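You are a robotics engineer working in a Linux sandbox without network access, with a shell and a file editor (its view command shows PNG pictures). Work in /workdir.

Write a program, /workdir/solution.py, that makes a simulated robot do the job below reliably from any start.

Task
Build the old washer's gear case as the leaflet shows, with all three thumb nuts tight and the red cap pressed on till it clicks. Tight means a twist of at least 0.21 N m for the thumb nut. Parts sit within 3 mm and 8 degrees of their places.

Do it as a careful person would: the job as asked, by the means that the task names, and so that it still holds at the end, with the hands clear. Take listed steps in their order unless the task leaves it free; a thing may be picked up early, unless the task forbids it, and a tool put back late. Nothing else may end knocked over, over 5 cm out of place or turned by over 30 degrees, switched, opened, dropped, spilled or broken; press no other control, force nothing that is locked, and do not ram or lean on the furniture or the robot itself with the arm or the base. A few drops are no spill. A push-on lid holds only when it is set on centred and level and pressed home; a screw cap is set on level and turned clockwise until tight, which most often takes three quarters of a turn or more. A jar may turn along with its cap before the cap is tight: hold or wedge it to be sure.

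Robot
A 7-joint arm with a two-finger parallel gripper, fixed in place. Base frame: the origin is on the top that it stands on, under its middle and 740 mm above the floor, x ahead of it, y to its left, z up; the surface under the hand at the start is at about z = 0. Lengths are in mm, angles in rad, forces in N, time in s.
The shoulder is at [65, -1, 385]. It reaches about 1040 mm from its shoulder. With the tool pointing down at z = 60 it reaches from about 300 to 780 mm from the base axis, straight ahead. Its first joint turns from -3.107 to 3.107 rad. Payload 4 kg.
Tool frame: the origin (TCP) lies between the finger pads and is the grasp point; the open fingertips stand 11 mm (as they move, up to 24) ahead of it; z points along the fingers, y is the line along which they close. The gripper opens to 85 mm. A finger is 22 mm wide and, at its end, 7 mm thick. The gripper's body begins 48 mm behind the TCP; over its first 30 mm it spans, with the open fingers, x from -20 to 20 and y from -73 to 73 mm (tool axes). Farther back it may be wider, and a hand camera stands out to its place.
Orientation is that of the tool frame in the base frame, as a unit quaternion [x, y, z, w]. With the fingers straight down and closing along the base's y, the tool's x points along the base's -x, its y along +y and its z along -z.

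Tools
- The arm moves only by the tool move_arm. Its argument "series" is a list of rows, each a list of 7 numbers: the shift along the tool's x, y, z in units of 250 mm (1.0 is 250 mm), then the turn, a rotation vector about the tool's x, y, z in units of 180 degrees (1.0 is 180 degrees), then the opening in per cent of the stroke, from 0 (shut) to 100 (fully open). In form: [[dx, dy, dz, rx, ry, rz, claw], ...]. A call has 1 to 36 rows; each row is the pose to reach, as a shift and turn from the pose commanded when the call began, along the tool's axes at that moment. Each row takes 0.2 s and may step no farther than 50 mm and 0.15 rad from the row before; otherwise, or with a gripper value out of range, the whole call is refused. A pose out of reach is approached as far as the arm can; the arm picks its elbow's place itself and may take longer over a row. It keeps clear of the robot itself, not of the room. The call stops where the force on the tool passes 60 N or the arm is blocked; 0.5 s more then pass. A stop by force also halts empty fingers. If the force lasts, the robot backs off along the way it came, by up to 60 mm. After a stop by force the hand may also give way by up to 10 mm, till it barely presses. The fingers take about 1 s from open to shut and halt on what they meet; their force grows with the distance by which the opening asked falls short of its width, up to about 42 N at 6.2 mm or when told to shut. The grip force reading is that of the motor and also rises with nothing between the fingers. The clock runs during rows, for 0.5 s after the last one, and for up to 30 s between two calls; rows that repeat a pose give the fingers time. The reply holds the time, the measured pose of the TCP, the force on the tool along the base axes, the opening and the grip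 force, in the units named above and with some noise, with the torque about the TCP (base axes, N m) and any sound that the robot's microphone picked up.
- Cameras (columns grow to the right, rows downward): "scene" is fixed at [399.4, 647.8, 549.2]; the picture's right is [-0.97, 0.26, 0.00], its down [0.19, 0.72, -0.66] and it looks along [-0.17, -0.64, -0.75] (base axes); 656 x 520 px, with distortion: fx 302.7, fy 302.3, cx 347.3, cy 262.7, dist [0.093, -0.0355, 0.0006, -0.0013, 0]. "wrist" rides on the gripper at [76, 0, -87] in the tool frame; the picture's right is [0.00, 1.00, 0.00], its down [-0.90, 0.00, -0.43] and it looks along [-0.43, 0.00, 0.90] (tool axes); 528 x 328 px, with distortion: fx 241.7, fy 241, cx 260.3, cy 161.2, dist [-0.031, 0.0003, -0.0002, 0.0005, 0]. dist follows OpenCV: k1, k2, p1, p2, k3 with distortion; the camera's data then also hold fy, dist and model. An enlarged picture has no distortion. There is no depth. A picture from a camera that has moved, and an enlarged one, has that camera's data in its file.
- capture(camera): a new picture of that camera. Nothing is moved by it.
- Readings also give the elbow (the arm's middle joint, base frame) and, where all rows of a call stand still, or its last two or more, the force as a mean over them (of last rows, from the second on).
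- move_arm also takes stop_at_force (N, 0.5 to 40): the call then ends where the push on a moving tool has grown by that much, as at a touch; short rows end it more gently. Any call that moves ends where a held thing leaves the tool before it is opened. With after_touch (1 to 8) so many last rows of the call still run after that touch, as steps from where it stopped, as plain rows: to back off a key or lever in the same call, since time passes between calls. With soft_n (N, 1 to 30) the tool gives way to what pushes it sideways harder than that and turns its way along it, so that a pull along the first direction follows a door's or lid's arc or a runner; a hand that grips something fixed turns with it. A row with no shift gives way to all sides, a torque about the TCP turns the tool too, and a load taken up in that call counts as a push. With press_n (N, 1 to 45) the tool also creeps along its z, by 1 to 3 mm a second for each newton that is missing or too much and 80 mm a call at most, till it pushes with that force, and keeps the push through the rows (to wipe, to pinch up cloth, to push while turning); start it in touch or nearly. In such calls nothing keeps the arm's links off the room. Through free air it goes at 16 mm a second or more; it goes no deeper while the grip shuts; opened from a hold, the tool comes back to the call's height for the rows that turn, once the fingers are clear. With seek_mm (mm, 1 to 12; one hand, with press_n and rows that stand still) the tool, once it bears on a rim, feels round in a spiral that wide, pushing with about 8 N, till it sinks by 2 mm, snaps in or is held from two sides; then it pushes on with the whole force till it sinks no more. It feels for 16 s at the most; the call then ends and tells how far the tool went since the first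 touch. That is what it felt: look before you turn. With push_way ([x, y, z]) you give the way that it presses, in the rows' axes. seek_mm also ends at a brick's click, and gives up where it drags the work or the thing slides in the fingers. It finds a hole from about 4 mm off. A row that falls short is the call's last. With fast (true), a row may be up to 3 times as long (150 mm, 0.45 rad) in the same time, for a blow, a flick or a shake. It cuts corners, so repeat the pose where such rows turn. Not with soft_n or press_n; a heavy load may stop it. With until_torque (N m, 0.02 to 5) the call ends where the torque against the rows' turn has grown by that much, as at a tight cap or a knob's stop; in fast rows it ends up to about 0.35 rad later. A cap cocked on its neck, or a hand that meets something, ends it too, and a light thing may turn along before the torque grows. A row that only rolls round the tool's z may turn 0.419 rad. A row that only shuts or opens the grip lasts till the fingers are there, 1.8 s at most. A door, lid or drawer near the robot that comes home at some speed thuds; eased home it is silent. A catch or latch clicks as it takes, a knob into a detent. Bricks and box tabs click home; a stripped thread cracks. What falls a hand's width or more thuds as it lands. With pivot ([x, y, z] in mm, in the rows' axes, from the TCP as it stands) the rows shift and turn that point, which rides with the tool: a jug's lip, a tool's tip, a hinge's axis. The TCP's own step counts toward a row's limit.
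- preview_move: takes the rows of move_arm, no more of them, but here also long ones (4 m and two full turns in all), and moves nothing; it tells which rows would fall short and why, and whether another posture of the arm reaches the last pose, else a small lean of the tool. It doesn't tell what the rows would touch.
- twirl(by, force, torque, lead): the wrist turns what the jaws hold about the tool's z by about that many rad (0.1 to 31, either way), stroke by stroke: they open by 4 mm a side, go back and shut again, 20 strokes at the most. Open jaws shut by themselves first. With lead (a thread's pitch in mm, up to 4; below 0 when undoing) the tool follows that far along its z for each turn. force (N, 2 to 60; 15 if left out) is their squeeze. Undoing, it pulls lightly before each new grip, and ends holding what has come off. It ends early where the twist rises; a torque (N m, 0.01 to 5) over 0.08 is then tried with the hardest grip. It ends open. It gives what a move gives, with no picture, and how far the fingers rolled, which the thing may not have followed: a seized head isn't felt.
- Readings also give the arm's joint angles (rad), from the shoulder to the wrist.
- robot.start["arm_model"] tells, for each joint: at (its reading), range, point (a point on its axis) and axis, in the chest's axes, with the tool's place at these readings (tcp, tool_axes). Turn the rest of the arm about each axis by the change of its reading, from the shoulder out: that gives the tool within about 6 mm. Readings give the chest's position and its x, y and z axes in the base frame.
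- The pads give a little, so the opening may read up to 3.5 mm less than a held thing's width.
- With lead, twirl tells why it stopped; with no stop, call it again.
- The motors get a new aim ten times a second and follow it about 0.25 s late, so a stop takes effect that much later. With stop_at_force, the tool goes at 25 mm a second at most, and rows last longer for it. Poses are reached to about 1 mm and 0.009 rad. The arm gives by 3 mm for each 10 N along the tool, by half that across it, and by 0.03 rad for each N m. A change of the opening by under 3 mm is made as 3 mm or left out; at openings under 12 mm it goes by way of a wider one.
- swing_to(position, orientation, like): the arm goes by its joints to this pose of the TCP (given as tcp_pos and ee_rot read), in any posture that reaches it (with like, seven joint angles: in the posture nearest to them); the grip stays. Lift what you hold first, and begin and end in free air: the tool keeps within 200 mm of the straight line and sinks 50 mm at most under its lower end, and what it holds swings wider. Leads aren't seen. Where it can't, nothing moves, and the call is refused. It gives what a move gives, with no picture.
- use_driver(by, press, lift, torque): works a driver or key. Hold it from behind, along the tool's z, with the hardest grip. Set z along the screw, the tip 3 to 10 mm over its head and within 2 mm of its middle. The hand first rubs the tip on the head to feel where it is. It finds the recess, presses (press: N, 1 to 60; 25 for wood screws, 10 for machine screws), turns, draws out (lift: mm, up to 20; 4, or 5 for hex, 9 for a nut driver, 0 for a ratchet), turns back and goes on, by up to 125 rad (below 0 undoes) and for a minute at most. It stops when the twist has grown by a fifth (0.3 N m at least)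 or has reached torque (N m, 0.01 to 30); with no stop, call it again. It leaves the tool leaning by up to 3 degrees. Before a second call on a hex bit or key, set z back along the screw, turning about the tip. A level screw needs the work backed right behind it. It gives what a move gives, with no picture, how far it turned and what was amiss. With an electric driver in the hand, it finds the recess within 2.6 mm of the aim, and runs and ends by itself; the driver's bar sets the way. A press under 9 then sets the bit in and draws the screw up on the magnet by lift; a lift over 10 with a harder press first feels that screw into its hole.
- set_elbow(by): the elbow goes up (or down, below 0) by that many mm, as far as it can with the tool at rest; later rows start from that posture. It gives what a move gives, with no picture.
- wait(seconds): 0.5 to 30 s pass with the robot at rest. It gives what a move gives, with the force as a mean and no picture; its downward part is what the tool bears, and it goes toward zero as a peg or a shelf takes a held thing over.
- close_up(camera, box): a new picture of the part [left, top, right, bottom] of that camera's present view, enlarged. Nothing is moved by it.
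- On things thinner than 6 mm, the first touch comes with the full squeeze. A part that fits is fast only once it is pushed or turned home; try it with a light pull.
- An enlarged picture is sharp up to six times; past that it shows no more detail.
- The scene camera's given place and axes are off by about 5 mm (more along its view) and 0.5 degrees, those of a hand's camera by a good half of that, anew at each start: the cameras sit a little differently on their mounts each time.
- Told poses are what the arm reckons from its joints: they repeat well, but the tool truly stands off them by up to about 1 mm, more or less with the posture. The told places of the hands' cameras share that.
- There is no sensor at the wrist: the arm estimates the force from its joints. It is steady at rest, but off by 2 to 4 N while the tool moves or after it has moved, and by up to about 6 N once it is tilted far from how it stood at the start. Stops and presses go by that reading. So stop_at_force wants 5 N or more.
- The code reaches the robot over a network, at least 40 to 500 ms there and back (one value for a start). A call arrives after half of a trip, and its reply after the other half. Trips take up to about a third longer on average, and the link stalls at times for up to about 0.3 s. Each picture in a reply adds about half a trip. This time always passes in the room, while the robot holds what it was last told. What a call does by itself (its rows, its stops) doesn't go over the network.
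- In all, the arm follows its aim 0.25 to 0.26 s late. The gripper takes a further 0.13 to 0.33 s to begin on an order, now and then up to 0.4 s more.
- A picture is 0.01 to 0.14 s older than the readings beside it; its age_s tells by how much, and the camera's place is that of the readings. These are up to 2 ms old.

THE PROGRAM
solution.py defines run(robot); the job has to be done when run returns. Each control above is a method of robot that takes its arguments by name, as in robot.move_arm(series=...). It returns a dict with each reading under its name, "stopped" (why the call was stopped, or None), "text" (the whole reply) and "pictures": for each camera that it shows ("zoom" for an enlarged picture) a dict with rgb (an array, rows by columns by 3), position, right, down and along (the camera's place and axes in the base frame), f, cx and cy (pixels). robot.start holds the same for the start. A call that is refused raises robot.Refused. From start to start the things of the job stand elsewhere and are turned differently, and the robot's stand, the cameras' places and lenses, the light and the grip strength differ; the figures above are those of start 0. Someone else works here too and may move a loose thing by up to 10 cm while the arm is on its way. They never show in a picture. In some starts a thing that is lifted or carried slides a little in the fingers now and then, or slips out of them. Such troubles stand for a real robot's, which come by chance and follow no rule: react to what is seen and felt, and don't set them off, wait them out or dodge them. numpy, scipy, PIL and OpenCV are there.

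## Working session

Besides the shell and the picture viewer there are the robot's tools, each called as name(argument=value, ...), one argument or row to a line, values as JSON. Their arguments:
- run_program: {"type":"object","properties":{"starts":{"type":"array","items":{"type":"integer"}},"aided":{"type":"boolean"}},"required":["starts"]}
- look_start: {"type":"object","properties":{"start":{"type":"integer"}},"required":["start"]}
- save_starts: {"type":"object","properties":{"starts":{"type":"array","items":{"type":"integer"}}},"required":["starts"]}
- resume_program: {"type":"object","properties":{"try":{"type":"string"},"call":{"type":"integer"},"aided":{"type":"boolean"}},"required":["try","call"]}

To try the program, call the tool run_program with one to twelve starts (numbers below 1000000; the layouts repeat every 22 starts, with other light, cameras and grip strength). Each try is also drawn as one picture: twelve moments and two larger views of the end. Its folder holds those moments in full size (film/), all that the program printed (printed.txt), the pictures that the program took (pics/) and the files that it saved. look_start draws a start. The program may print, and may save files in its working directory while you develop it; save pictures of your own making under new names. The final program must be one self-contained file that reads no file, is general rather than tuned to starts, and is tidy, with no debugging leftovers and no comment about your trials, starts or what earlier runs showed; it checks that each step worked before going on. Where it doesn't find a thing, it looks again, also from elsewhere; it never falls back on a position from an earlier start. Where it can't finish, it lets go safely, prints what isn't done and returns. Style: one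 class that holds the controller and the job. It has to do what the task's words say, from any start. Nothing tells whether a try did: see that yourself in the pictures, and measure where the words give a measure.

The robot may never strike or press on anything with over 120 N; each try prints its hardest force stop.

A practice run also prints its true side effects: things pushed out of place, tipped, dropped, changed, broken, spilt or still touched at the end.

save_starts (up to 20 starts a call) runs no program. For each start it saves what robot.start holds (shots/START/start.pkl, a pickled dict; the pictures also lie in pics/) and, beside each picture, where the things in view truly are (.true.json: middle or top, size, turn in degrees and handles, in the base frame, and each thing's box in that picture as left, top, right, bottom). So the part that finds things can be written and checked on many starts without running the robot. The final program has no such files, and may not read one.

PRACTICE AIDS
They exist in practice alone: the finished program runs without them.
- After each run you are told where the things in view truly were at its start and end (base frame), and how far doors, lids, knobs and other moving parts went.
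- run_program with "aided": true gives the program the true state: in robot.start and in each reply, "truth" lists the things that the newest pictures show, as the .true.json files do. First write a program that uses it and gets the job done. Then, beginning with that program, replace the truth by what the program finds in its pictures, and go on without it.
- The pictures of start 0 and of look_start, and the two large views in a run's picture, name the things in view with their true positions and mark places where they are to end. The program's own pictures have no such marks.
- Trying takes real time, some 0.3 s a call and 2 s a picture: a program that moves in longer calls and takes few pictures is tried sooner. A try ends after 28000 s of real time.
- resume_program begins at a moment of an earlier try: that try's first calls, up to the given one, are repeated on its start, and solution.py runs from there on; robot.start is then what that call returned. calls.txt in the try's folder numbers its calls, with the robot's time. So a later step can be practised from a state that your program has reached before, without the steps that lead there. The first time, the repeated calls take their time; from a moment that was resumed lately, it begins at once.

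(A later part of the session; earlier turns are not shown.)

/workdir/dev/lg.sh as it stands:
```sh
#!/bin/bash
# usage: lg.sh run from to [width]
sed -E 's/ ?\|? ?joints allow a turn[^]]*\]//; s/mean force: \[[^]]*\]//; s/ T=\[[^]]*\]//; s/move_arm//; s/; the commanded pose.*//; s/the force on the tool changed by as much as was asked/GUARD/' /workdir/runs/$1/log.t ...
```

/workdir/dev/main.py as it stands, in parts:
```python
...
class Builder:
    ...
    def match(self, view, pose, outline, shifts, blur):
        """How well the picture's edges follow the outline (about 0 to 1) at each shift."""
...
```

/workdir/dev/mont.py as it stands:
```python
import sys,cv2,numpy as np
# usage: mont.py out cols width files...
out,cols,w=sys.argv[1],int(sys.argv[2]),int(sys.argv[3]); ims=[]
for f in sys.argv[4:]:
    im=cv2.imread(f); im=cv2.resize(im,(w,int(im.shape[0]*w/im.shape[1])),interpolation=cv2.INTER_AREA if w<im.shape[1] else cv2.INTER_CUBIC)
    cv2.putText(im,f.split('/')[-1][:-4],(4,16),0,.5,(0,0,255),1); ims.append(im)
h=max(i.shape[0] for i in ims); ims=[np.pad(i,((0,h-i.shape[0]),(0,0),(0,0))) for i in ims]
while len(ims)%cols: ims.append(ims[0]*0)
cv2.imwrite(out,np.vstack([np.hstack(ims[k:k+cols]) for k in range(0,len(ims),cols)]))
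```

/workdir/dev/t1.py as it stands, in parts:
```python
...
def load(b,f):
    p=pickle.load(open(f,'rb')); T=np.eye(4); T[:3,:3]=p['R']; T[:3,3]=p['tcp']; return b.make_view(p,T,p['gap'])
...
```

View /tmp/m.png

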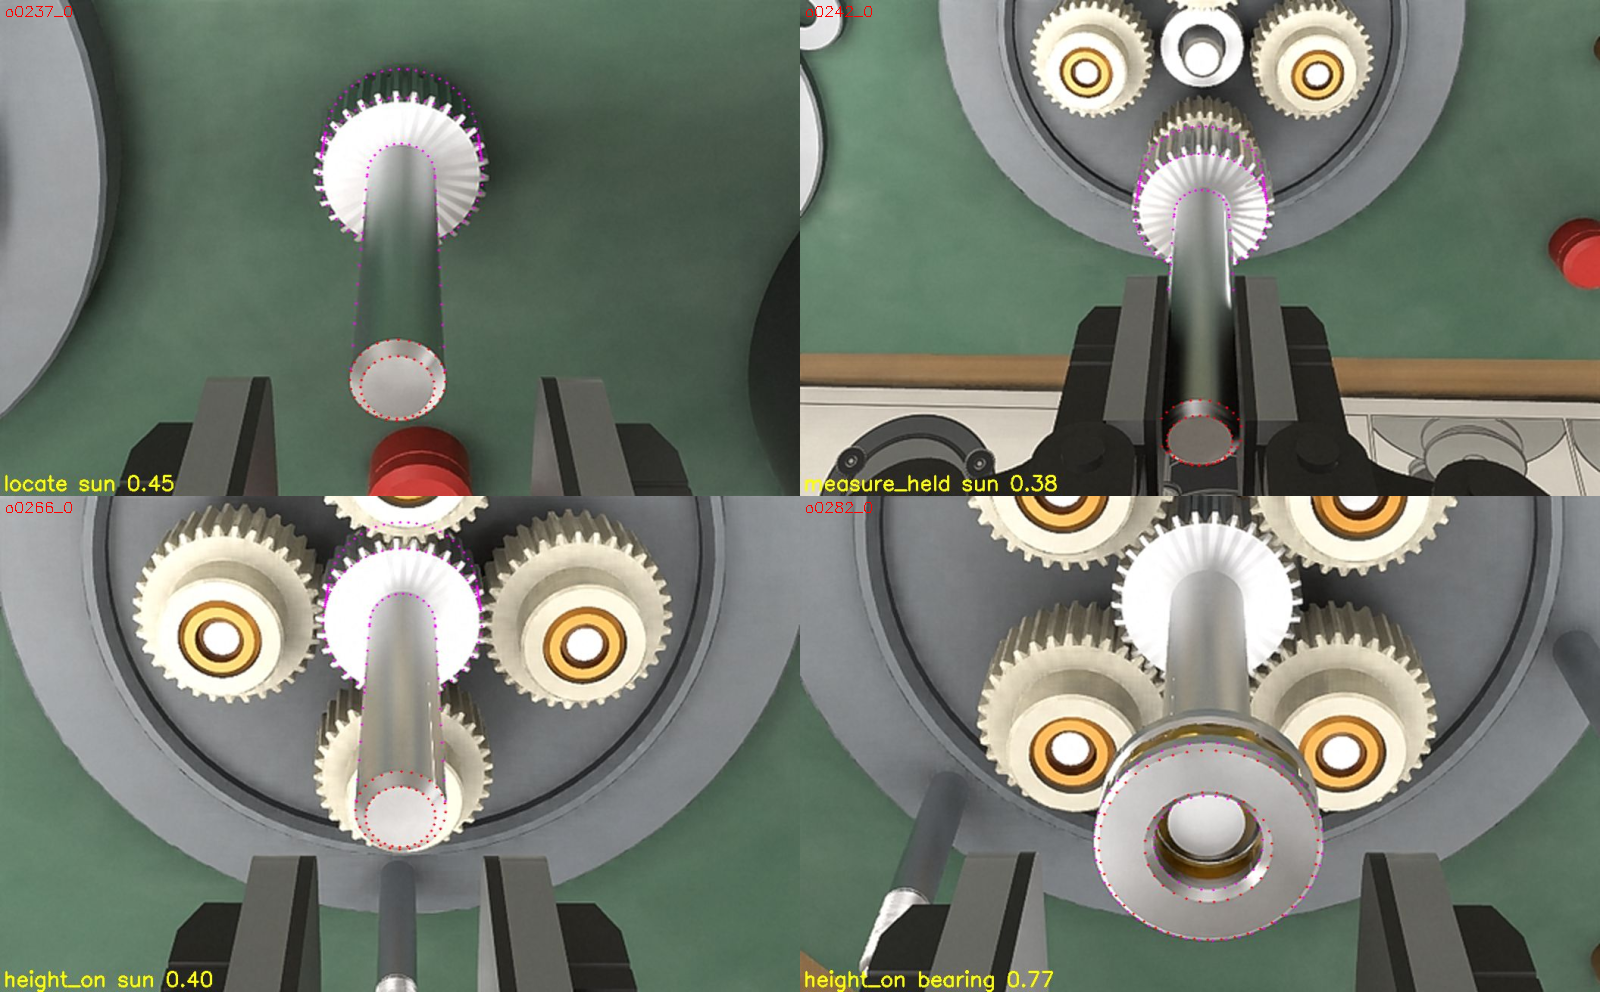

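```bash
cd /workdir && dev/lg.sh 015_start6 100 200 330 | grep -v "^ *\[" | grep -v fit_tilted | grep -vE "start_on|slide_down|let_go|put_on None|sight None|pick None" | sed -E 's/; (cap|cover|nut|planet|pulley|ring|seal|sun|bearing) [^;]*//g; s/ F=\[[^]]*\]//; s/ j7=[-0-9.]*//' | cut -c1-230
```

```text
#100 t=188 r=5 [14] travel<sight  p=[401.1, 362.7, 148.0] gap=0.0 gf=33.9 heard: thud | stopped in row 11: the held thing left the tool
  !! sight: Setback stopped in row 11: the held thing left the tool
  !! put_on: Setback stopped in row 11: the held thing left the tool
#101 t=189 r=1 [5] travel<height_on  p=[318.4, 345.2, 128.7] gap=0.0 gf=33.7 
   fit height_on bush [320.2, 344.13, 15.64] axis [0.003, -0.012] head 0.0 score 0.11 tint [0.0, 0.0] d=[1.3, -1.1, -6.2]
#103 t=194 r=2 [15] travel<height_on  p=[318.8, 345.3, 128.9] gap=0.0 gf=33.8 
   fit height_on bush [316.2, 343.27, 13.45] axis [-0.012, 0.0] head 0.0 score 0.16 tint [0.0, 0.0] d=[-2.7, -1.9, -8.4]
  -> height_on None
#105 t=197 r=2 [11] travel<overview  p=[401.7, 382.8, 293.1] gap=85.2 gf=0.1 
  -> take_stock bearing 530,472,8 0.76; bush 454,378,8 0.72; bush 650,415,8 0.68; bush 611,408,-29 0.63
#107 t=201 r=2 [7] travel<locate  p=[454.2, 377.7, 129.3] gap=25.6 gf=0.0 
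   fit locate bush [454.13, 377.22, 7.76] axis [0.0, 0.0] head 0.0 score 0.83 tint [0.85, 0.0] d=[0.1, -0.5, -0.1]
  -> locate Thing(name='bush', pose=array([[  1.  ,   0.  ,   0.  , 454.13],
#109 t=204 r=1 [9] travel<pick  p=[453.9, 377.0, 128.3] gap=25.6 gf=0.1 
#110 t=208 r=2 [16] pick<install {'stop_at_force': 10} p=[454.1, 377.2, 50.7] gap=25.6 gf=0.1 
#111 t=210 r=3 [1] grip<pick  p=[454.2, 377.2, 50.6] gap=13.6 gf=41.8 
#112 t=212 r=4 [9] travel<sight  p=[322.5, 341.7, 137.5] gap=13.6 gf=41.5 
   fit measure_held bush [322.67, 342.13, 94.55] axis [-0.004, 0.004] head 0.0 score 0.77 tint [0.84, 0.0] d=[0.3, 0.4, -0.2]
   fit sight pin tip [318.87, 345.82, 50.88] axis [0.0, 0.0] head 0.0 score 0.77 tint [1.0, 1.0] d=[-0.1, 0.6, 0.0]
#121 t=223 r=1 [3] travel<height_on  p=[319.0, 346.6, 129.0] gap=19.6 gf=0.0 
   fit height_on bush [319.32, 345.12, 21.83] axis [-0.004, 0.003] head 0.0 score 0.77 tint [0.71, 0.0] d=[0.4, -0.7, -0.0]
  -> height_on -0.04823540092029788
== install 4 bush at call 122 t=223 real=232
#123 t=228 r=2 [14] travel<locate  p=[613.7, 407.1, 81.3] gap=25.6 gf=0.1 
   fit locate bush [624.87, 386.12, -64.21] axis [0.105, -0.039] head 0.3 score 0.06 tint [0.0, 0.0] d=[13.9, -22.3, -35.0]
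  -> locate None
  !! pick: Setback it is no longer where it was
#125 t=232 r=2 [7] travel<overview  p=[591.7, 410.4, 293.4] gap=85.2 gf=0.0 
  -> take_stock bearing 527,472,8 0.76; bush 650,415,8 0.68
#127 t=237 r=2 [13] travel<overview  p=[621.1, 405.0, 207.3] gap=85.2 gf=0.0 
#129 t=243 r=3 [22] travel<overview  p=[345.7, 354.5, 208.3] gap=85.2 gf=0.1 
#130 t=244 r=1 [2] travel<overview  p=[330.7, 352.0, 208.0] gap=85.2 gf=0.1 
#132 t=254 r=4 [13] travel<locate  p=[328.7, 374.5, 151.4] gap=26.4 gf=0.1 
   fit locate bush [329.42, 358.21, 71.27] axis [0.477, 0.825] head -22.8 score 0.17 tint [0.18, 0.43] d=[9.5, -2.0, -24.1]
  -> locate None
  !! pick: Setback it is no longer where it was
#134 t=258 r=2 [6] travel<overview  p=[328.8, 395.2, 293.4] gap=85.2 gf=0.1 
  -> take_stock bearing 527,472,8 0.76; bush 650,415,8 0.68
#136 t=267 r=5 [8] travel<locate  p=[488.0, 437.4, 129.5] gap=26.0 gf=0.0 
   fit locate bush [490.16, 421.75, 16.23] axis [0.209, 0.589] head -4.0 score 0.17 tint [0.63, 0.18] d=[6.3, -4.7, -14.6]
  -> locate None
  !! pick: Setback it is no longer where it was
#138 t=271 r=2 [6] travel<overview  p=[486.8, 456.9, 292.4] gap=85.2 gf=0.1 
  -> take_stock bearing 529,471,8 0.72; bush 650,415,8 0.68
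#140 t=283 r=5 [9] travel<locate  p=[649.8, 416.0, 82.2] gap=26.4 gf=0.0 
   fit locate bush [650.34, 414.99, 7.92] axis [0.0, 0.0] head 0.0 score 0.80 tint [0.82, 0.0] d=[0.3, -0.4, 0.0]
  -> locate Thing(name='bush', pose=array([[  1.  ,   0.  ,   0.  , 650.34],
#142 t=285 r=1 [3] travel<pick  p=[650.5, 414.0, 82.7] gap=23.6 gf=0.1 
#143 t=288 r=1 [7] pick<install {'stop_at_force': 10} p=[650.2, 414.1, 51.0] gap=23.6 gf=0.1 
#144 t=289 r=3 [1] grip<pick  p=[650.1, 414.1, 51.2] gap=14.0 gf=41.3 
#145 t=293 r=5 [14] travel<sight  p=[350.4, 306.5, 138.3] gap=14.0 gf=42.1 
   fit measure_held bush [350.36, 307.54, 94.79] axis [0.009, 0.001] head -0.1 score 0.73 tint [0.55, 0.0] d=[0.3, 0.1, -0.2]
   fit sight pin tip [350.32, 313.71, 50.88] axis [0.0, 0.0] head 0.0 score 0.71 tint [1.0, 1.0] d=[-0.1, -0.7, 0.0]
#154 t=304 r=1 [3] travel<height_on  p=[351.3, 313.8, 129.6] gap=20.0 gf=0.1 
   fit height_on bush [350.43, 314.13, 22.09] axis [-0.002, 0.004] head 0.0 score 0.82 tint [0.74, 0.0] d=[0.1, 0.4, 0.2]
  -> height_on 0.20947733464332785
== install 5 bush at call 155 t=304 real=321
#156 t=308 r=4 [14] travel<locate  p=[670.4, 393.0, 81.8] gap=26.0 gf=0.1 
   fit locate bush [675.13, 365.53, -24.92] axis [0.377, 0.923] head -22.6 score 0.04 tint [0.0, 0.0] d=[11.3, -11.1, 6.2]
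  -> locate None
  !! pick: Setback it is no longer where it was
#158 t=313 r=3 [12] travel<height_on  p=[382.1, 345.1, 128.9] gap=26.0 gf=0.1 
   fit height_on bush [382.21, 343.66, 14.7] axis [-0.01, -0.023] head -0.0 score 0.13 tint [0.0, 0.0] d=[0.4, -1.6, -7.2]
#160 t=317 r=2 [11] travel<height_on  p=[381.6, 344.8, 128.6] gap=26.0 gf=0.1 
   fit height_on bush [383.84, 344.57, 13.25] axis [0.024, -0.013] head 0.0 score 0.14 tint [0.0, 0.0] d=[2.1, -0.7, -8.6]
  -> height_on None
#162 t=320 r=2 [10] travel<overview  p=[610.0, 373.7, 292.5] gap=84.8 gf=0.0 
  -> take_stock bearing 526,472,8 0.75
#164 t=326 r=3 [13] travel<overview  p=[641.6, 367.5, 208.2] gap=84.8 gf=0.0 
#166 t=331 r=3 [22] travel<overview  p=[344.8, 351.7, 207.6] gap=84.8 gf=0.1 
#167 t=332 r=1 [2] travel<overview  p=[331.0, 351.2, 207.7] gap=84.8 gf=0.1 
#169 t=343 r=5 [15] travel<overview  p=[614.6, 367.6, 292.2] gap=84.8 gf=0.1 
  -> take_stock bearing 526,472,8 0.75
#171 t=348 r=2 [11] travel<overview  p=[356.2, 367.5, 293.3] gap=84.8 gf=0.1 
  -> take_stock bearing 526,472,8 0.75
#173 t=358 r=5 [11] travel<overview  p=[97.6, 368.0, 292.0] gap=84.8 gf=0.1 
  -> take_stock bearing 526,472,8 0.75
#175 t=365 r=4 [22] travel<overview  p=[703.6, 216.3, 293.1] gap=84.8 gf=0.0 
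#176 t=366 r=1 [1] travel<overview  p=[703.5, 216.8, 293.4] gap=84.8 gf=0.1 
  -> take_stock bearing 526,472,8 0.75
#178 t=371 r=2 [10] travel<overview  p=[595.0, 399.7, 293.1] gap=84.8 gf=0.1 
  -> take_stock bearing 526,472,8 0.75
#180 t=374 r=2 [9] travel<overview  p=[485.3, 228.6, 292.5] gap=84.8 gf=0.0 
  -> take_stock bearing 526,472,8 0.75
#182 t=381 r=3 [12] travel<overview  p=[485.3, 507.1, 293.1] gap=84.8 gf=0.0 
  -> take_stock bearing 529,470,8 0.76
#184 t=389 r=4 [15] travel<overview  p=[227.7, 228.5, 292.0] gap=84.8 gf=0.1 
  -> take_stock bearing 529,470,8 0.76
#186 t=396 r=3 [12] travel<overview  p=[225.8, 506.8, 292.8] gap=84.8 gf=0.0 
  -> take_stock bearing 529,470,8 0.76
#188 t=403 r=3 [15] travel<overview  p=[-15.0, 246.9, 292.5] gap=84.8 gf=0.2 out of reach, approached as far as the arm can: row 14 (row 14: the arm would meet the robot's body; short by 26.0 mm and 0.0 rad)
  !! pick: Setback a pose was out of reach
#189 t=407 r=2 [16] travel<height_on  p=[381.9, 346.6, 128.7] gap=84.8 gf=0.0 
   fit height_on bush [381.87, 343.28, 13.46] axis [0.003, -0.03] head 0.0 score 0.13 tint [0.0, 0.0] d=[0.1, -2.0, -8.4]
#191 t=410 r=2 [10] travel<height_on  p=[381.8, 345.6, 128.8] gap=84.8 gf=0.2 
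   fit height_on bush [384.14, 344.37, 13.63] axis [0.018, -0.007] head 0.0 score 0.15 tint [0.0, 0.0] d=[2.4, -0.9, -8.3]
  -> height_on None
#193 t=413 r=2 [10] travel<overview  p=[609.9, 374.7, 293.2] gap=84.8 gf=0.0 
  -> take_stock bearing 529,470,8 0.76
#195 t=419 r=3 [13] travel<overview  p=[641.6, 367.4, 208.7] gap=84.8 gf=0.0 
#197 t=424 r=3 [22] travel<overview  p=[344.9, 350.3, 207.4] gap=84.8 gf=0.0 
#198 t=426 r=1 [2] travel<overview  p=[331.0, 350.2, 207.4] gap=84.8 gf=0.1 
#200 t=436 r=5 [15] travel<overview  p=[614.1, 368.7, 292.3] gap=84.8 gf=0.1 
```

```bash
cd /workdir && cat dev/topng.py; cat dev/t1.py | head -30; python - <<'E'
import pickle,cv2,glob
for n in (106,126,128,131,135,137,163,172):
    p=pickle.load(open(f'/workdir/runs/015_start6/v{n:04d}.pkl','rb')); cv2.imwrite(f'/tmp/v{n}.png',p['rgb'][:,:,::-1])
E
cd /tmp; python /workdir/dev/mont.py /tmp/m.png 3 600 v106.png v126.png v128.png v131.png v137.png v163.png
```

```text
import pickle,glob,cv2,sys
for d in sys.argv[1:]:
  for f in glob.glob(d+'/*.pkl'):
    p=pickle.load(open(f,'rb'))
    if isinstance(p,dict) and 'rgb' in p: cv2.imwrite(f[:-4]+'.png',p['rgb'][:,:,::-1])
import sys,time,pickle; sys.path.insert(0,'/workdir/dev')
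from main import *
TR={'bearing':[(478,472),(528,472)],'bush':[(485+55*k,415) for k in range(4)],'planet':[(29+62*k,465) for k in range(4)],'sun':[(485,340)],'ring':[(615,298)],'cover':[(160,315)],'nut':[(585+50*k,472) for k in range(3)],'seal':[(25,270)],'pulley':[(28,345)],'cap':[(490,265)],'base':[(350,345)]}
cals=pickle.load(open('/workdir/dev/cals.pk','rb'))
def load(b,f):
    p=pickle.load(open(f,'rb')); T=np.eye(4); T[:3,:3]=p['R']; T[:3,3]=p['tcp']; return b.make_view(p,T,p['gap'])
if __name__=='__main__':
  b=Builder.__new__(Builder); b.mount=np.eye(4); good={n:[] for n in TR}; bad={n:[] for n in TR}; t0=time.time()
  for s in cals:
    for k,x in enumerate((110,350,590)):
        v=load(b,f'/workdir/runs/010_start{s}/sv{k}.pkl')
        for n in TR:
            for sc,p in b.candidates(v,n,np.array([x,380,8.]),170,6 if radius(n)<20 else 2):
                d=min(np.linalg.norm(p[:2,3]-q) for q in TR[n]); (good if d<6 else bad if d>radius(n)+8 else {n:[]})[n].append((round(float(sc*(1+np.subtract(*b.tint(v,n,p)))/2),2),round(float(sc),2),*np.round(b.tint(v,n,p),2).tolist(),*p[:2,3].round().astype(int).tolist()))
  print(time.time()-t0)
  for n in TR: print(n,len(good[n]),len(TR[n])*12,sorted(good[n])[:3],'med',np.median([g[0] for g in good[n]]),'\n     BAD',sorted(bad[n])[::-1][:3])
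def overlay(b,v,rgb,n,p,k=2,text=''):
    im=cv2.resize(rgb[:,:,::-1],None,fx=k,fy=k,interpolation=cv2.INTER_CUBIC); P,_,w=b.outline(v,n,p)
    for u,ww in zip(b.project(v,apply(p,P)),w): cv2.circle(im,(int((u.real+.5)*k*16-8),int((u.imag+.5)*k*16-8)),16,(0,0,255) if ww==1 else (255,0,255),-1,cv2.LINE_AA,4)
    cv2.putText(im,text,(4,im.shape[0]-8),0,.3*k+.1,(0,255,255),1); return im
```

View /tmp/m.png

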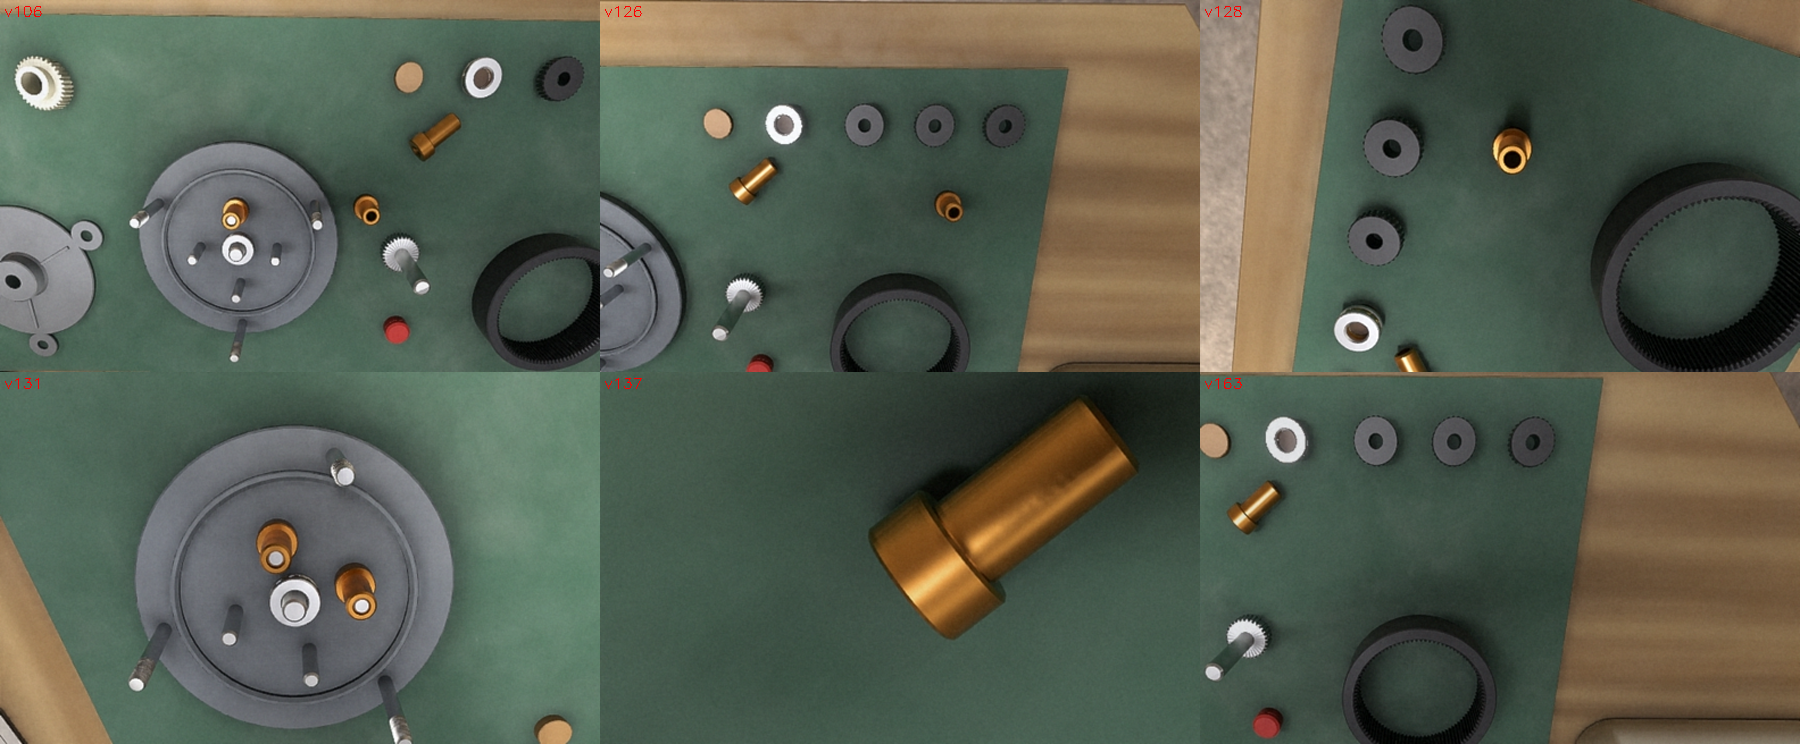

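```bash
cd /workdir && ls shots | head -3; f=$(ls shots/*/pics/*wrist*.true.json | head -1); python -c "
import json,sys; d=json.load(open('$f')); print(type(d)); print(json.dumps(d)[:700])"; for s in 0 3 4; do echo "--- $s"; grep -E "== install 1[4-7]|screw_down|roll<screw_down \{|height_on [-0-9N]" runs/015_start$s/log.txt | awk '/== install 14/{p=1} /== install 17/{p=0} p' | sed -E 's/ t=[0-9]+ r=[0-9]+ move_arm\[[0-9]+\]//; s/\{[^}]*\}//; s/F=\[[^]]*\]//; s/T=\[[^,]*,[^,]*, ([^]]*)\]/T\1/; s/p=\[[^,]*,[^,]*, ([^]]*)\]/z\1/; s/ +/ /g' | awk '/== install/{printf "\n%s: ", $3; next} /-> height_on/{printf " H=%.1f", $3; next} /-> screw_down/{printf " => %s", $3; next} /roll<screw_down.*gap/ && /gf=[2-9][0-9]/{printf " (%s %s %s%s)", $3,$4,$7, ($0 ~ /torque grew/)?"*":""}'; echo; done
```

```text
0
1
10
<class 'dict'>
{"time_s": 0.0, "things": [{"name": "thrust bearing", "centre": [478.0, 472.0, 20.0], "size": [26.0, 26.0, 10.0], "yaw": -180.0, "tilt": 0, "foot_top_z": [15.0, 25.0], "box": [280, 246, 293, 257]}, {"name": "thrust bearing", "centre": [528.0, 472.0, 20.0], "size": [26.0, 26.0, 10.0], "yaw": -180.0, "tilt": 0, "foot_top_z": [15.0, 25.0], "box": [280, 262, 291, 273]}, {"name": "flanged bush", "centre": [485.0, 415.0, 26.0], "size": [20.0, 20.0, 36.0], "yaw": -180.0, "tilt": 0, "foot_top_z": [8.0, 44.0], "box": [256, 247, 266, 265]}, {"name": "planet gear", "centre": [215.0, 465.0, 21.0], "size": [32.0, 32.0, 26.0], "yaw": -180.0, "tilt": 0, "foot_top_z": [8.0, 34.0], "box": [279, 130, 300, 150
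--- 0

14:  H=8.1 (z100.8 T0.08 j7=-1.36) (z99.7 T0.0 j7=-1.39) (z99.2 T0.21 j7=-1.38*) (z98.3 T0.06 j7=-1.37) (z97.5 T-0.03 j7=1.56*) (z97.1 T0.21 j7=-1.40) (z96.1 T0.04 j7=-1.36) (z95.0 T-0.04 j7=-1.37) (z93.7 T0.23 j7=-1.36) (z94.1 T0.04 j7=0.72*) => True H=0.5
15:  H=10.0 (z103.0 T0.19 j7=-1.56) (z102.6 T0.0 j7=1.21*) (z102.2 T0.07 j7=1.41*) (z101.9 T0.16 j7=-1.53) (z101.7 T0.04 j7=-1.52) (z100.7 T0.05 j7=-1.53) (z98.9 T0.09 j7=-1.53) (z98.2 T0.18 j7=-1.53) (z97.0 T0.24 j7=-1.53*) (z96.5 T0.11 j7=-1.53) (z94.4 T0.26 j7=0.29*) (z95.0 T0.24 j7=-1.54) (z94.5 T0.17 j7=0.33*) (z93.4 T0.16 j7=-1.50) => False H=3.6 (z96.2 T0.25 j7=-1.55) (z95.7 T-0.11 j7=0.25*) (z95.4 T0.04 j7=1.19*) (z95.5 T0.13 j7=1.37*) (z94.5 T0.08 j7=-1.10*) => True H=2.2
16:  H=8.8 (z101.6 T0.01 j7=-1.42) (z99.6 T0.12 j7=-1.42) (z99.8 T0.18 j7=-1.43) (z98.5 T0.04 j7=-1.42) (z97.6 T0.08 j7=-1.43) (z96.9 T0.16 j7=-1.42*) (z96.2 T0.08 j7=-1.42) (z95.2 T-0.13 j7=-1.12*) (z96.0 T-0.16 j7=1.37*) => True H=1.5
--- 3

14:  H=8.5 (z101.8 T0.04 j7=1.52*) (z100.7 T-0.1 j7=-1.33) (z100.1 T0.0 j7=-1.38) (z99.1 T-0.05 j7=-1.36) (z98.8 T0.07 j7=-1.37) (z97.4 T0.16 j7=-1.37) (z96.4 T0.0 j7=-1.37) (z96.5 T-0.05 j7=1.34*) (z95.6 T-0.06 j7=-1.38) (z94.8 T0.24 j7=-1.37) (z93.8 T-0.1 j7=1.55*) (z94.1 T-0.12 j7=1.76*) => True H=0.6
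15:  H=10.2 (z102.8 T-0.07 j7=-1.64) (z103.1 T-0.04 j7=-1.56) (z101.8 T-0.11 j7=-1.53) (z101.8 T0.06 j7=-0.28*) (z100.3 T0.11 j7=-1.50) (z99.4 T-0.11 j7=-1.52) (z97.0 T0.11 j7=-0.07*) (z98.2 T0.01 j7=1.12*) (z97.5 T0.05 j7=-0.39*) (z95.9 T0.19 j7=-1.52) (z95.4 T0.15 j7=-1.51) (z94.5 T0.21 j7=-1.52) (z93.2 T-0.01 j7=-1.50) (z93.5 T0.28 j7=1.52*) => False H=4.5 (z97.0 T0.24 j7=-1.49) (z96.0 T0.04 j7=-0.37*) (z95.6 T-0.06 j7=-1.19*) => True H=0.8
16:  H=9.0 (z101.4 T0.1 j7=-1.43) (z100.7 T-0.01 j7=-1.45) (z100.2 T-0.04 j7=-0.87*) (z99.0 T0.11 j7=-1.44) (z98.0 T0.15 j7=-1.45) (z97.1 T0.09 j7=-1.44) (z96.1 T0.12 j7=-1.44) (z95.5 T0.0 j7=-1.26*) (z95.4 T0.02 j7=1.47*) => True H=1.0
--- 4

14:  H=8.9 (z101.2 T-0.11 j7=-1.49) (z100.3 T0.14 j7=-1.38) (z98.7 T-0.01 j7=-1.37) (z98.5 T0.13 j7=-1.37) (z97.8 T0.03 j7=-1.36) (z97.6 T0.17 j7=1.63*) (z96.6 T-0.08 j7=-1.40) (z95.8 T0.02 j7=-1.36) (z95.0 T-0.01 j7=-1.38) (z94.9 T-0.13 j7=1.24*) (z94.8 T-0.15 j7=1.72*) (z94.3 T-0.02 j7=1.41*) => True H=0.2
15:  H=11.3 (z105.7 T0.2 j7=1.02*) (z104.3 T0.06 j7=-1.53) (z104.3 T-0.01 j7=0.64*) (z103.0 T0.0 j7=-1.53) (z102.3 T-0.09 j7=-1.54) (z100.8 T0.15 j7=-1.52) (z101.2 T0.01 j7=-0.70*) (z97.1 T0.02 j7=-0.79*) (z99.0 T0.03 j7=0.94*) => True H=8.0 (z100.7 T0.17 j7=-0.35*) (z100.7 T0.11 j7=1.06*) (z100.9 T-0.09 j7=1.36*) (z100.7 T0.06 j7=0.50*) (z100.3 T-0.01 j7=1.36*) (z99.1 T0.08 j7=-1.53) (z98.9 T-0.15 j7=0.63*) (z97.6 T0.25 j7=-1.50) (z98.0 T-0.01 j7=0.22*) (z97.8 T0.08 j7=1.53*) => True H=3.5 (z96.6 T0.11 j7=-0.26*) => True H=3.6 (z96.6 T0.1 j7=1.11*) (z96.2 T-0.07 j7=-1.49*) (z96.1 T-0.11 j7=1.50*) (z96.3 T-0.04 j7=1.37*) (z95.7 T-0.02 j7=1.39*) => True H=1.6
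16:  H=8.2 (z100.9 T0.0 j7=-1.68) (z100.5 T0.23 j7=-1.49) (z99.8 T0.12 j7=-0.06*) (z99.0 T0.01 j7=-1.45) (z97.2 T0.16 j7=-1.43) (z96.4 T0.05 j7=-1.43) (z95.7 T0.02 j7=-1.44) (z95.6 T0.01 j7=1.36*) (z94.5 T0.03 j7=-0.64*) (z94.8 T0.08 j7=1.28*) (z95.4 T-0.12 j7=1.44*) (z95.0 T0.0 j7=0.98*) (z95.5 T-0.01 j7=1.40*) => True H=1.1
```

```bash
cd /workdir && cat > dev/nut.py <<'E'
import re,sys,numpy as np
run,inst=sys.argv[1],sys.argv[2]
on=False; tw=[]
def flush():
    global tw
    if tw:
        a=np.array(tw); print('    twist',len(a),'Tz mean %.3f sd %.3f'%(a[:,5].mean(),a[:,5].std()),'Txy',a[:,3:5].mean(0).round(2),'F',a[:,:3].mean(0).round(1), a[:,5].round(2).tolist() if len(sys.argv)>3 else ''); tw=[]
for l in open(f'/workdir/runs/{run}/log.txt'):
    if l.startswith('== install'): on=l.split()[2]==inst
    if not on: continue
    m=re.match(r'#(\d+) t=(\d+) r=(\d+) \S+ (\S+) .*p=(\[.*?\]) F=(\[.*?\]) T=(\[.*?\]) gap=(\S+) gf=(\S+) j7=(\S+)(.*)',l)
    if m:
        F,T=eval(m[6]),eval(m[7])
        if m[4]=='roll<twist': tw.append(F+T); continue
        flush()
        if m[4]=='roll<screw_down' and float(m[9])>10: print('#'+m[1],'r',m[3],m[5],'F',F,'T',T,'gap',m[8],m[9],'j7',m[10],'MET' if 'grew' in m[11] else '', 'HEARD'+m[11] if 'heard' in m[11] else '')
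    elif '-> height_on' in l or '-> screw' in l: flush(); print(l.strip()[:24])
E
python dev/nut.py 015_start4 15 | head -64
```

```text
-> height_on 11.33600308
    twist 10 Tz mean -0.007 sd 0.066 Txy [ 0.04 -0.09] F [-1.  -0.6  0.9] 
#410 r 14 [289.1, 382.1, 105.7] F [-0.6, 0.5, 2.6] T [-0.33, 0.25, 0.2] gap 27.9 41.0 j7 1.02 MET 
    twist 7 Tz mean 0.089 sd 0.033 Txy [ 0.1  -0.06] F [-0.7 -1.5  1.6] 
#422 r 34 [289.4, 380.0, 104.3] F [-0.7, -2.8, 4.1] T [-0.09, 0.04, 0.06] gap 27.2 41.1 j7 -1.53  
#427 r 16 [288.6, 381.9, 104.3] F [-1.8, -2.0, 4.3] T [0.14, 0.04, -0.01] gap 27.6 40.5 j7 0.64 MET 
    twist 7 Tz mean -0.003 sd 0.031 Txy [ 0.1  -0.09] F [-0.6 -1.3  3.7] 
#439 r 24 [289.7, 381.0, 103.0] F [0.0, -2.2, 3.3] T [-0.04, -0.01, 0.0] gap 27.9 40.8 j7 -1.53  
#444 r 30 [289.4, 380.5, 102.3] F [0.6, -3.1, 7.6] T [0.08, 0.42, -0.09] gap 27.2 40.3 j7 -1.54  
#449 r 25 [289.1, 381.1, 100.8] F [-0.9, -3.2, 5.7] T [0.06, 0.07, 0.15] gap 27.6 40.7 j7 -1.52  
#454 r 40 [289.0, 381.2, 101.2] F [-1.8, 1.4, 3.3] T [0.07, -0.26, 0.01] gap 27.6 40.5 j7 -0.70 MET 
    twist 7 Tz mean 0.050 sd 0.066 Txy [ 0.22 -0.04] F [-0.9 -1.4  3.6] 
#466 r 20 [288.8, 380.9, 97.1] F [-1.3, -1.0, 0.8] T [0.1, -0.03, 0.02] gap 26.8 40.4 j7 -0.79 MET 
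    twist 7 Tz mean 0.079 sd 0.060 Txy [ 0.06 -0.21] F [-1.3 -1.1  2.2] 
#478 r 12 [288.8, 381.1, 99.0] F [-0.9, -0.6, 3.8] T [0.02, -0.02, 0.03] gap 27.9 40.9 j7 0.94 MET 
    twist 7 Tz mean 0.259 sd 0.022 Txy [ 0.19 -0.15] F [-1.7 -1.8  1.2] 
-> screw_down True
-> height_on 8.022201920
    twist 10 Tz mean 0.010 sd 0.108 Txy [ 0.16 -0.22] F [-1.5 -1.8  1.8] 
#504 r 27 [289.0, 381.3, 100.7] F [0.1, -0.7, 0.9] T [0.03, -0.08, 0.17] gap 27.2 41.0 j7 -0.35 MET 
    twist 7 Tz mean 0.196 sd 0.057 Txy [ 0.17 -0.11] F [-0.8 -2.   1.7] 
#516 r 13 [288.7, 381.1, 100.7] F [-0.4, 0.2, 1.0] T [-0.14, -0.04, 0.11] gap 27.6 40.6 j7 1.06 MET 
    twist 7 Tz mean 0.151 sd 0.067 Txy [0.18 0.02] F [-0.2 -2.2  2.3] 
#528 r 7 [289.1, 381.2, 100.9] F [0.9, -1.3, 2.4] T [0.26, -0.11, -0.09] gap 27.9 40.5 j7 1.36 MET 
    twist 7 Tz mean 0.027 sd 0.052 Txy [ 0.18 -0.03] F [-0.2 -1.7  1.5] 
#540 r 20 [288.6, 381.5, 100.7] F [-2.2, -1.8, 1.9] T [0.12, -0.06, 0.06] gap 27.2 41.1 j7 0.50 MET 
    twist 7 Tz mean 0.056 sd 0.061 Txy [0.29 0.13] F [ 0.1 -1.8  2.3] 
#552 r 8 [289.0, 381.0, 100.3] F [1.3, -0.6, 2.8] T [0.06, 0.2, -0.01] gap 27.2 40.4 j7 1.36 MET 
    twist 7 Tz mean 0.097 sd 0.055 Txy [0.21 0.12] F [-0.3 -1.6  2.6] 
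#564 r 27 [288.7, 381.1, 99.1] F [-0.7, -4.2, 2.5] T [0.03, -0.11, 0.08] gap 27.6 40.8 j7 -1.53  
#569 r 20 [288.9, 381.1, 98.9] F [-1.8, -1.5, -0.4] T [-0.21, -0.14, -0.15] gap 27.2 41.0 j7 0.63 MET 
    twist 7 Tz mean 0.097 sd 0.059 Txy [ 0.13 -0.03] F [-1.3 -1.3  2. ] 
#581 r 36 [289.1, 380.7, 97.6] F [-1.2, -1.0, 1.0] T [0.12, -0.12, 0.25] gap 27.2 40.9 j7 -1.50  
#586 r 20 [288.8, 381.4, 98.0] F [-0.2, -1.6, 1.6] T [0.19, 0.19, -0.01] gap 27.6 41.2 j7 0.22 MET 
    twist 7 Tz mean 0.100 sd 0.066 Txy [0.26 0.03] F [-0.8 -1.2  1.2] 
#598 r 7 [289.0, 381.3, 97.8] F [-0.5, -2.1, 3.1] T [0.11, -0.14, 0.08] gap 27.9 40.7 j7 1.53 MET 
    twist 7 Tz mean 0.299 sd 0.048 Txy [0.26 0.11] F [-0.1 -1.5  1.5] 
-> screw_down True
-> height_on 3.528621127
    twist 10 Tz mean 0.029 sd 0.071 Txy [0.2  0.01] F [-0.7 -1.9  1.5] 
#624 r 29 [288.9, 381.4, 96.6] F [-1.0, -2.4, 1.1] T [0.21, 0.07, 0.11] gap 27.9 40.6 j7 -0.26 MET 
    twist 7 Tz mean 0.274 sd 0.059 Txy [ 0.3  -0.15] F [-1.1 -1.7  1.3] 
-> screw_down True
-> height_on 3.627205741
    twist 10 Tz mean 0.026 sd 0.079 Txy [ 0.11 -0.02] F [-0.4 -1.1  1.6] 
#650 r 11 [287.8, 381.9, 96.6] F [-0.4, -0.1, 1.9] T [0.3, 0.06, 0.1] gap 27.9 41.1 j7 1.11 MET 
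    twist 7 Tz mean 0.034 sd 0.059 Txy [ 0.15 -0.06] F [-0.5 -1.1  1.7] 
#662 r 33 [289.0, 381.2, 96.2] F [-1.8, -2.6, 2.0] T [0.41, -0.13, -0.07] gap 27.2 41.3 j7 -1.49 MET 
    twist 7 Tz mean 0.193 sd 0.071 Txy [0.05 0.05] F [-0.6 -1.3  2. ] 
#674 r 6 [288.6, 381.4, 96.1] F [-0.8, 0.3, 2.6] T [0.22, 0.08, -0.11] gap 27.2 40.3 j7 1.50 MET 
    twist 7 Tz mean 0.190 sd 0.072 Txy [0.16 0.23] F [ 0.6 -1.7  1.9] 
#686 r 7 [288.5, 381.6, 96.3] F [-1.4, -0.4, 0.8] T [0.0, -0.06, -0.04] gap 27.2 40.5 j7 1.37 MET 
    twist 7 Tz mean 0.213 sd 0.050 Txy [ 0.19 -0.06] F [-0.9 -1.1  1.6] 
#698 r 7 [288.5, 381.5, 95.7] F [-1.1, -0.4, 1.5] T [0.03, 0.0, -0.02] gap 27.2 40.2 j7 1.39 MET 
    twist 7 Tz mean 0.276 sd 0.059 Txy [0.13 0.03] F [-0.  -1.7  1.5] 
-> screw_down True
-> height_on 1.632999799
```

```bash
cd /workdir && grep -l twirl runs/*/log.txt runs/*/printed.txt runs/*/calls.txt 2>/dev/null; grep -h twirl runs/*/log.txt | sed -E 's/ ?\|? ?joints allow a turn[^]]*\]//' | cut -c1-420 | head -12; for r in 015_start4:14 015_start4:16 015_start0:15; do echo "--- $r"; python dev/nut.py ${r%:*} ${r#*:} | sed -E 's/ F \[[^]]*\]//; s/ Txy \[[^]]*\]//; s/T \[[^,]*,[^,]*, ([^]]*)\]/T\1/; s/r [0-9]+ //; s/twist [0-9]+ Tz mean/ =>/' | tr -s ' ' | tr '\n' ' ' | sed 's/#/\n#/g' | cut -c1-130; done
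```

```text
runs/008_start2/log.txt
runs/008_start4/log.txt
runs/012_start0/log.txt
runs/012_start1/log.txt
runs/012_start2/log.txt
runs/012_start3/log.txt
runs/008_start2/calls.txt
runs/008_start4/calls.txt
runs/012_start0/calls.txt
runs/012_start1/calls.txt
runs/012_start2/calls.txt
runs/012_start3/calls.txt
70 [411.6 379.6  93.9] err [0.4 1.1 1.8] [-0.014 -0.008 -2.572] F [-0.3, 1.0, 0.2] T [-0.13, -0.02, -0.1] gap 41.2 0.0 None t 132.6 twirl ['mean force: [-0.08, 1.05, -0.3]', 'fingers rolled: 12.008', 'strokes: 5']
72 [411.6 379.6  93.9] err [ 0.7  1.7 -0.7] [-0.024 -0.012 -2.006] F [-0.2, 0.6, 0.1] T [-0.03, -0.18, -0.04] gap 41.2 0.2 None t 192.8 twirl ['mean force: [-0.3, -0.25, 0.24]', 'fingers rolled: 12.008', 'strokes: 6']
74 [411.6 379.6  93.9] err [ 0.4  1.4 -2.4] [-0.016  0.009  0.011] F [0.3, 0.3, 0.9] T [0.14, -0.04, 0.02] gap 41.2 0.2 None t 268.1 twirl ['mean force: [1.23, 0.78, 0.09]', 'fingers rolled: 11.537', 'strokes: 8']
76 [411.6 379.6  93.9] err [ 0.5  1.1 -3.6] [-0.024  0.014 -1.148] F [0.9, 0.4, 1.0] T [-0.14, 0.01, -0.12] gap 40.3 0.1 the twist at the wrist rose to the torque asked for t 322.9 twirl ['mean force: [0.79, 0.36, 0.92]', 'fingers rolled: 3.787', 'strokes: 8', 'stopped: the twist at the wrist rose to the torque asked for']
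69 [411.6 380.7  95.5] err [-0.1 -0.7 -0.7] [-0.013 -0.006  1.91 ] F [-0.9, -1.0, 2.3] T [0.16, -0.07, 0.15] gap 41.6 0.0 None t 145.0 twirl ['mean force: [-0.72, -1.11, 1.38]', 'fingers rolled: 16.93', 'strokes: 6']
71 [411.6 380.7  95.5] err [ 0.1 -0.3 -4.1] [-0.007  0.007  2.076] F [-0.2, -1.2, 1.0] T [0.1, 0.15, -0.1] gap 41.6 0.0 None t 205.8 twirl ['mean force: [-0.23, -1.48, 0.99]', 'fingers rolled: 12.392', 'strokes: 5']
73 [411.6 380.7  95.5] err [ 0.2 -0.1 -4.8] [-0.004 -0.012 -1.907] F [-0.9, -2.6, 2.3] T [0.19, 0.02, -0.07] gap 41.6 0.0 None t 273.7 twirl ['mean force: [-0.75, -2.7, 1.98]', 'fingers rolled: 7.662', 'strokes: 7']
75 [411.6 380.7  95.5] err [ 1.  -0.7 -4.9] [-0.008 -0.019 -2.021] F [-1.2, -0.1, 0.4] T [-0.08, -0.16, 0.01] gap 41.2 0.0 the twist at the wrist rose to the torque asked for t 286.4 twirl ['mean force: [-0.91, -0.4, 0.5]', 'fingers rolled: 0.035', 'strokes: 2', 'stopped: the twist at the wrist rose to the torque asked for']
#325 t=489 r=77 twirl[0] tighten<screw_down {'by': 1.5, 'torque': 0.26} p=[411.7, 380.8, 93.5] F=[-0.3, -0.9, 1.4] T=[-0.01, -0.17, 0.05] gap=40.9 gf=0.1 j7=-0.58 fingers rolled: 1.501 | strokes: 2
#357 t=536 r=60 twirl[0] tighten<screw_down {'by': 1.5, 'torque': 0.26} p=[411.7, 380.7, 93.3] F=[-0.7, -1.0, 1.6] T=[0.22, -0.42, 0.01] gap=41.2 gf=0.1 j7=-0.63 fingers rolled: 1.501 | strokes: 2
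#401 t=611 r=83 twirl[0] tighten<screw_down {'by': 1.5, 'torque': 0.26} p=[411.7, 380.7, 93.7] F=[-0.7, -0.1, 1.8] T=[-0.18, -0.28, 0.12] gap=40.9 gf=0.1 j7=-0.65 fingers rolled: 1.501 | strokes: 2
#460 t=701 r=60 twirl[0] tighten<screw_down {'by': 1.5, 'torque': 0.26} p=[289.0, 380.5, 93.0] F=[0.0, -0.7, 1.7] T=[0.12, -0.22, 0.2] gap=40.9 gf=0.0 j7=-0.77 fingers rolled: 1.501 | strokes: 2
--- 015_start4:14
-> height_on 8.851884284  => 0.020 sd 0.045  
#291 [412.2, 379.8, 101.2] T-0.11 gap 27.2 41.0 j7 -1.49  
#296 [412.4, 379.8, 100.3] T0.14 gap 27.2 41.2 j7 -1.38  
#301 [411.9, 380.8, 98.7] T-0.01 gap 27.6 40.7 j7 -1.37  
#306 [411.9, 380.7, 98.5] T0.13 gap 27.9 40.5 j7 -1.37  
#311 [412.0, 379.9, 97.8] T0.03 gap 27.6 41.0 j7 -1.36  
#316 [411.9, 381.3, 97.6] T0.17 gap 27.2 40.4 j7 1.63 MET   => 0.071 sd 0.039  
#328 [412.1, 380.2, 96.6] T-0.08 gap 27.9 40.7 j7 -1.40  
#333 [412.0, 380.0, 95.8] T0.02 gap 27.2 40.8 j7 -1.36  
#338 [411.7, 380.6, 95.0] T-0.01 gap 27.2 41.3 j7 -1.38  
#343 [412.1, 380.8, 94.9] T-0.13 gap 27.6 41.3 j7 1.24 MET   => 0.049 sd 0.072  
#355 [412.0, 380.8, 94.8] T-0.15 gap 27.2 40.9 j7 1.72 MET   => 0.147 sd 0.034  
#367 [412.2, 380.7, 94.3] T-0.02 gap 27.2 40.7 j7 1.41 MET   => 0.260 sd 0.055  -> screw_down True -> height_on 0.163358363 
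--- 015_start4:16
-> height_on 8.215148358  => 0.108 sd 0.094  
#742 [349.8, 273.3, 100.9] T0.0 gap 27.2 41.3 j7 -1.68  
#747 [349.7, 272.8, 100.5] T0.23 gap 27.6 41.0 j7 -1.49  
#752 [349.6, 274.3, 99.8] T0.12 gap 27.6 41.1 j7 -0.06 MET   => 0.110 sd 0.092  
#764 [349.7, 274.3, 99.0] T0.01 gap 27.2 40.3 j7 -1.45  
#769 [349.3, 273.9, 97.2] T0.16 gap 27.2 40.7 j7 -1.43  
#774 [349.5, 274.0, 96.4] T0.05 gap 27.6 41.1 j7 -1.43  
#779 [349.4, 274.2, 95.7] T0.02 gap 27.9 40.7 j7 -1.44  
#784 [349.6, 274.7, 95.6] T0.01 gap 27.9 40.6 j7 1.36 MET   => -0.030 sd 0.064  
#796 [349.5, 274.6, 94.5] T0.03 gap 27.9 40.2 j7 -0.64 MET   => 0.140 sd 0.043  
#808 [349.8, 274.6, 94.8] T0.08 gap 27.9 40.2 j7 1.28 MET   => 0.251 sd 0.117  
#820 [349.4, 274.8, 95.4] T-0.12 gap 26.8 40.6 j7 1.44 MET   => 0.301 sd 0.042  
#832 [349.5, 274.6, 95.0] T0.0 gap 27.6 40.7 j7 0.98 MET   => 0.316 sd 0.057  
#844 [349.0, 274.8, 95.5] T-0.01 gap 27.9 41.0 j7 1.40 MET   => 0.357 sd 0.128  -> screw_down True -> height_on 1.055834379 
--- 015_start0:15
-> height_on 9.982304470  => 0.134 sd 0.067  
#400 [290.0, 381.5, 103.0] T0.19 gap 27.6 42.4 j7 -1.56  
#405 [290.1, 381.6, 102.6] T0.0 gap 27.9 41.6 j7 1.21 MET   => 0.063 sd 0.043  
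#417 [289.8, 381.2, 102.2] T0.07 gap 27.6 41.7 j7 1.41 MET   => 0.101 sd 0.069  
#429 [289.6, 381.4, 101.9] T0.16 gap 27.9 42.0 j7 -1.53  
#434 [289.1, 381.7, 101.7] T0.04 gap 27.2 41.4 j7 -1.52  
#439 [289.3, 381.6, 100.7] T0.05 gap 27.6 42.0 j7 -1.53  
#444 [289.6, 381.2, 98.9] T0.09 gap 27.9 41.9 j7 -1.53  
#449 [289.2, 381.1, 98.2] T0.18 gap 27.9 41.7 j7 -1.53  
#454 [289.2, 381.7, 97.0] T0.24 gap 27.6 41.6 j7 -1.53 MET   => 0.136 sd 0.082  
#466 [288.9, 382.3, 96.5] T0.11 gap 27.6 41.6 j7 -1.53  
#471 [289.6, 382.9, 94.4] T0.26 gap 27.9 42.1 j7 0.29 MET   => 0.146 sd 0.077  
#483 [289.4, 381.7, 95.0] T0.24 gap 27.2 41.8 j7 -1.54  
#488 [289.5, 381.5, 94.5] T0.17 gap 27.6 42.4 j7 0.33 MET   => 0.111 sd 0.048  
#500 [289.0, 382.3, 93.4] T0.16 gap 27.2 42.1 j7 -1.50   => 0.094 sd 0.063  -> screw_down False -> height_on 3.606021714  => 0.045
#526 [289.9, 381.0, 96.2] T0.25 gap 27.9 41.6 j7 -1.55  
#531 [289.7, 381.2, 95.7] T-0.11 gap 27.6 41.9 j7 0.25 MET   => 0.140 sd 0.049  
#543 [289.0, 381.7, 95.4] T0.04 gap 27.6 41.8 j7 1.19 MET   => 0.127 sd 0.075  
#555 [290.0, 381.6, 95.5] T0.13 gap 27.6 41.7 j7 1.37 MET   => 0.171 sd 0.108  
#567 [290.0, 381.6, 94.5] T0.08 gap 27.9 41.7 j7 -1.10 MET   => 0.259 sd 0.059  -> screw_down True -> height_on 2.176331015 
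```

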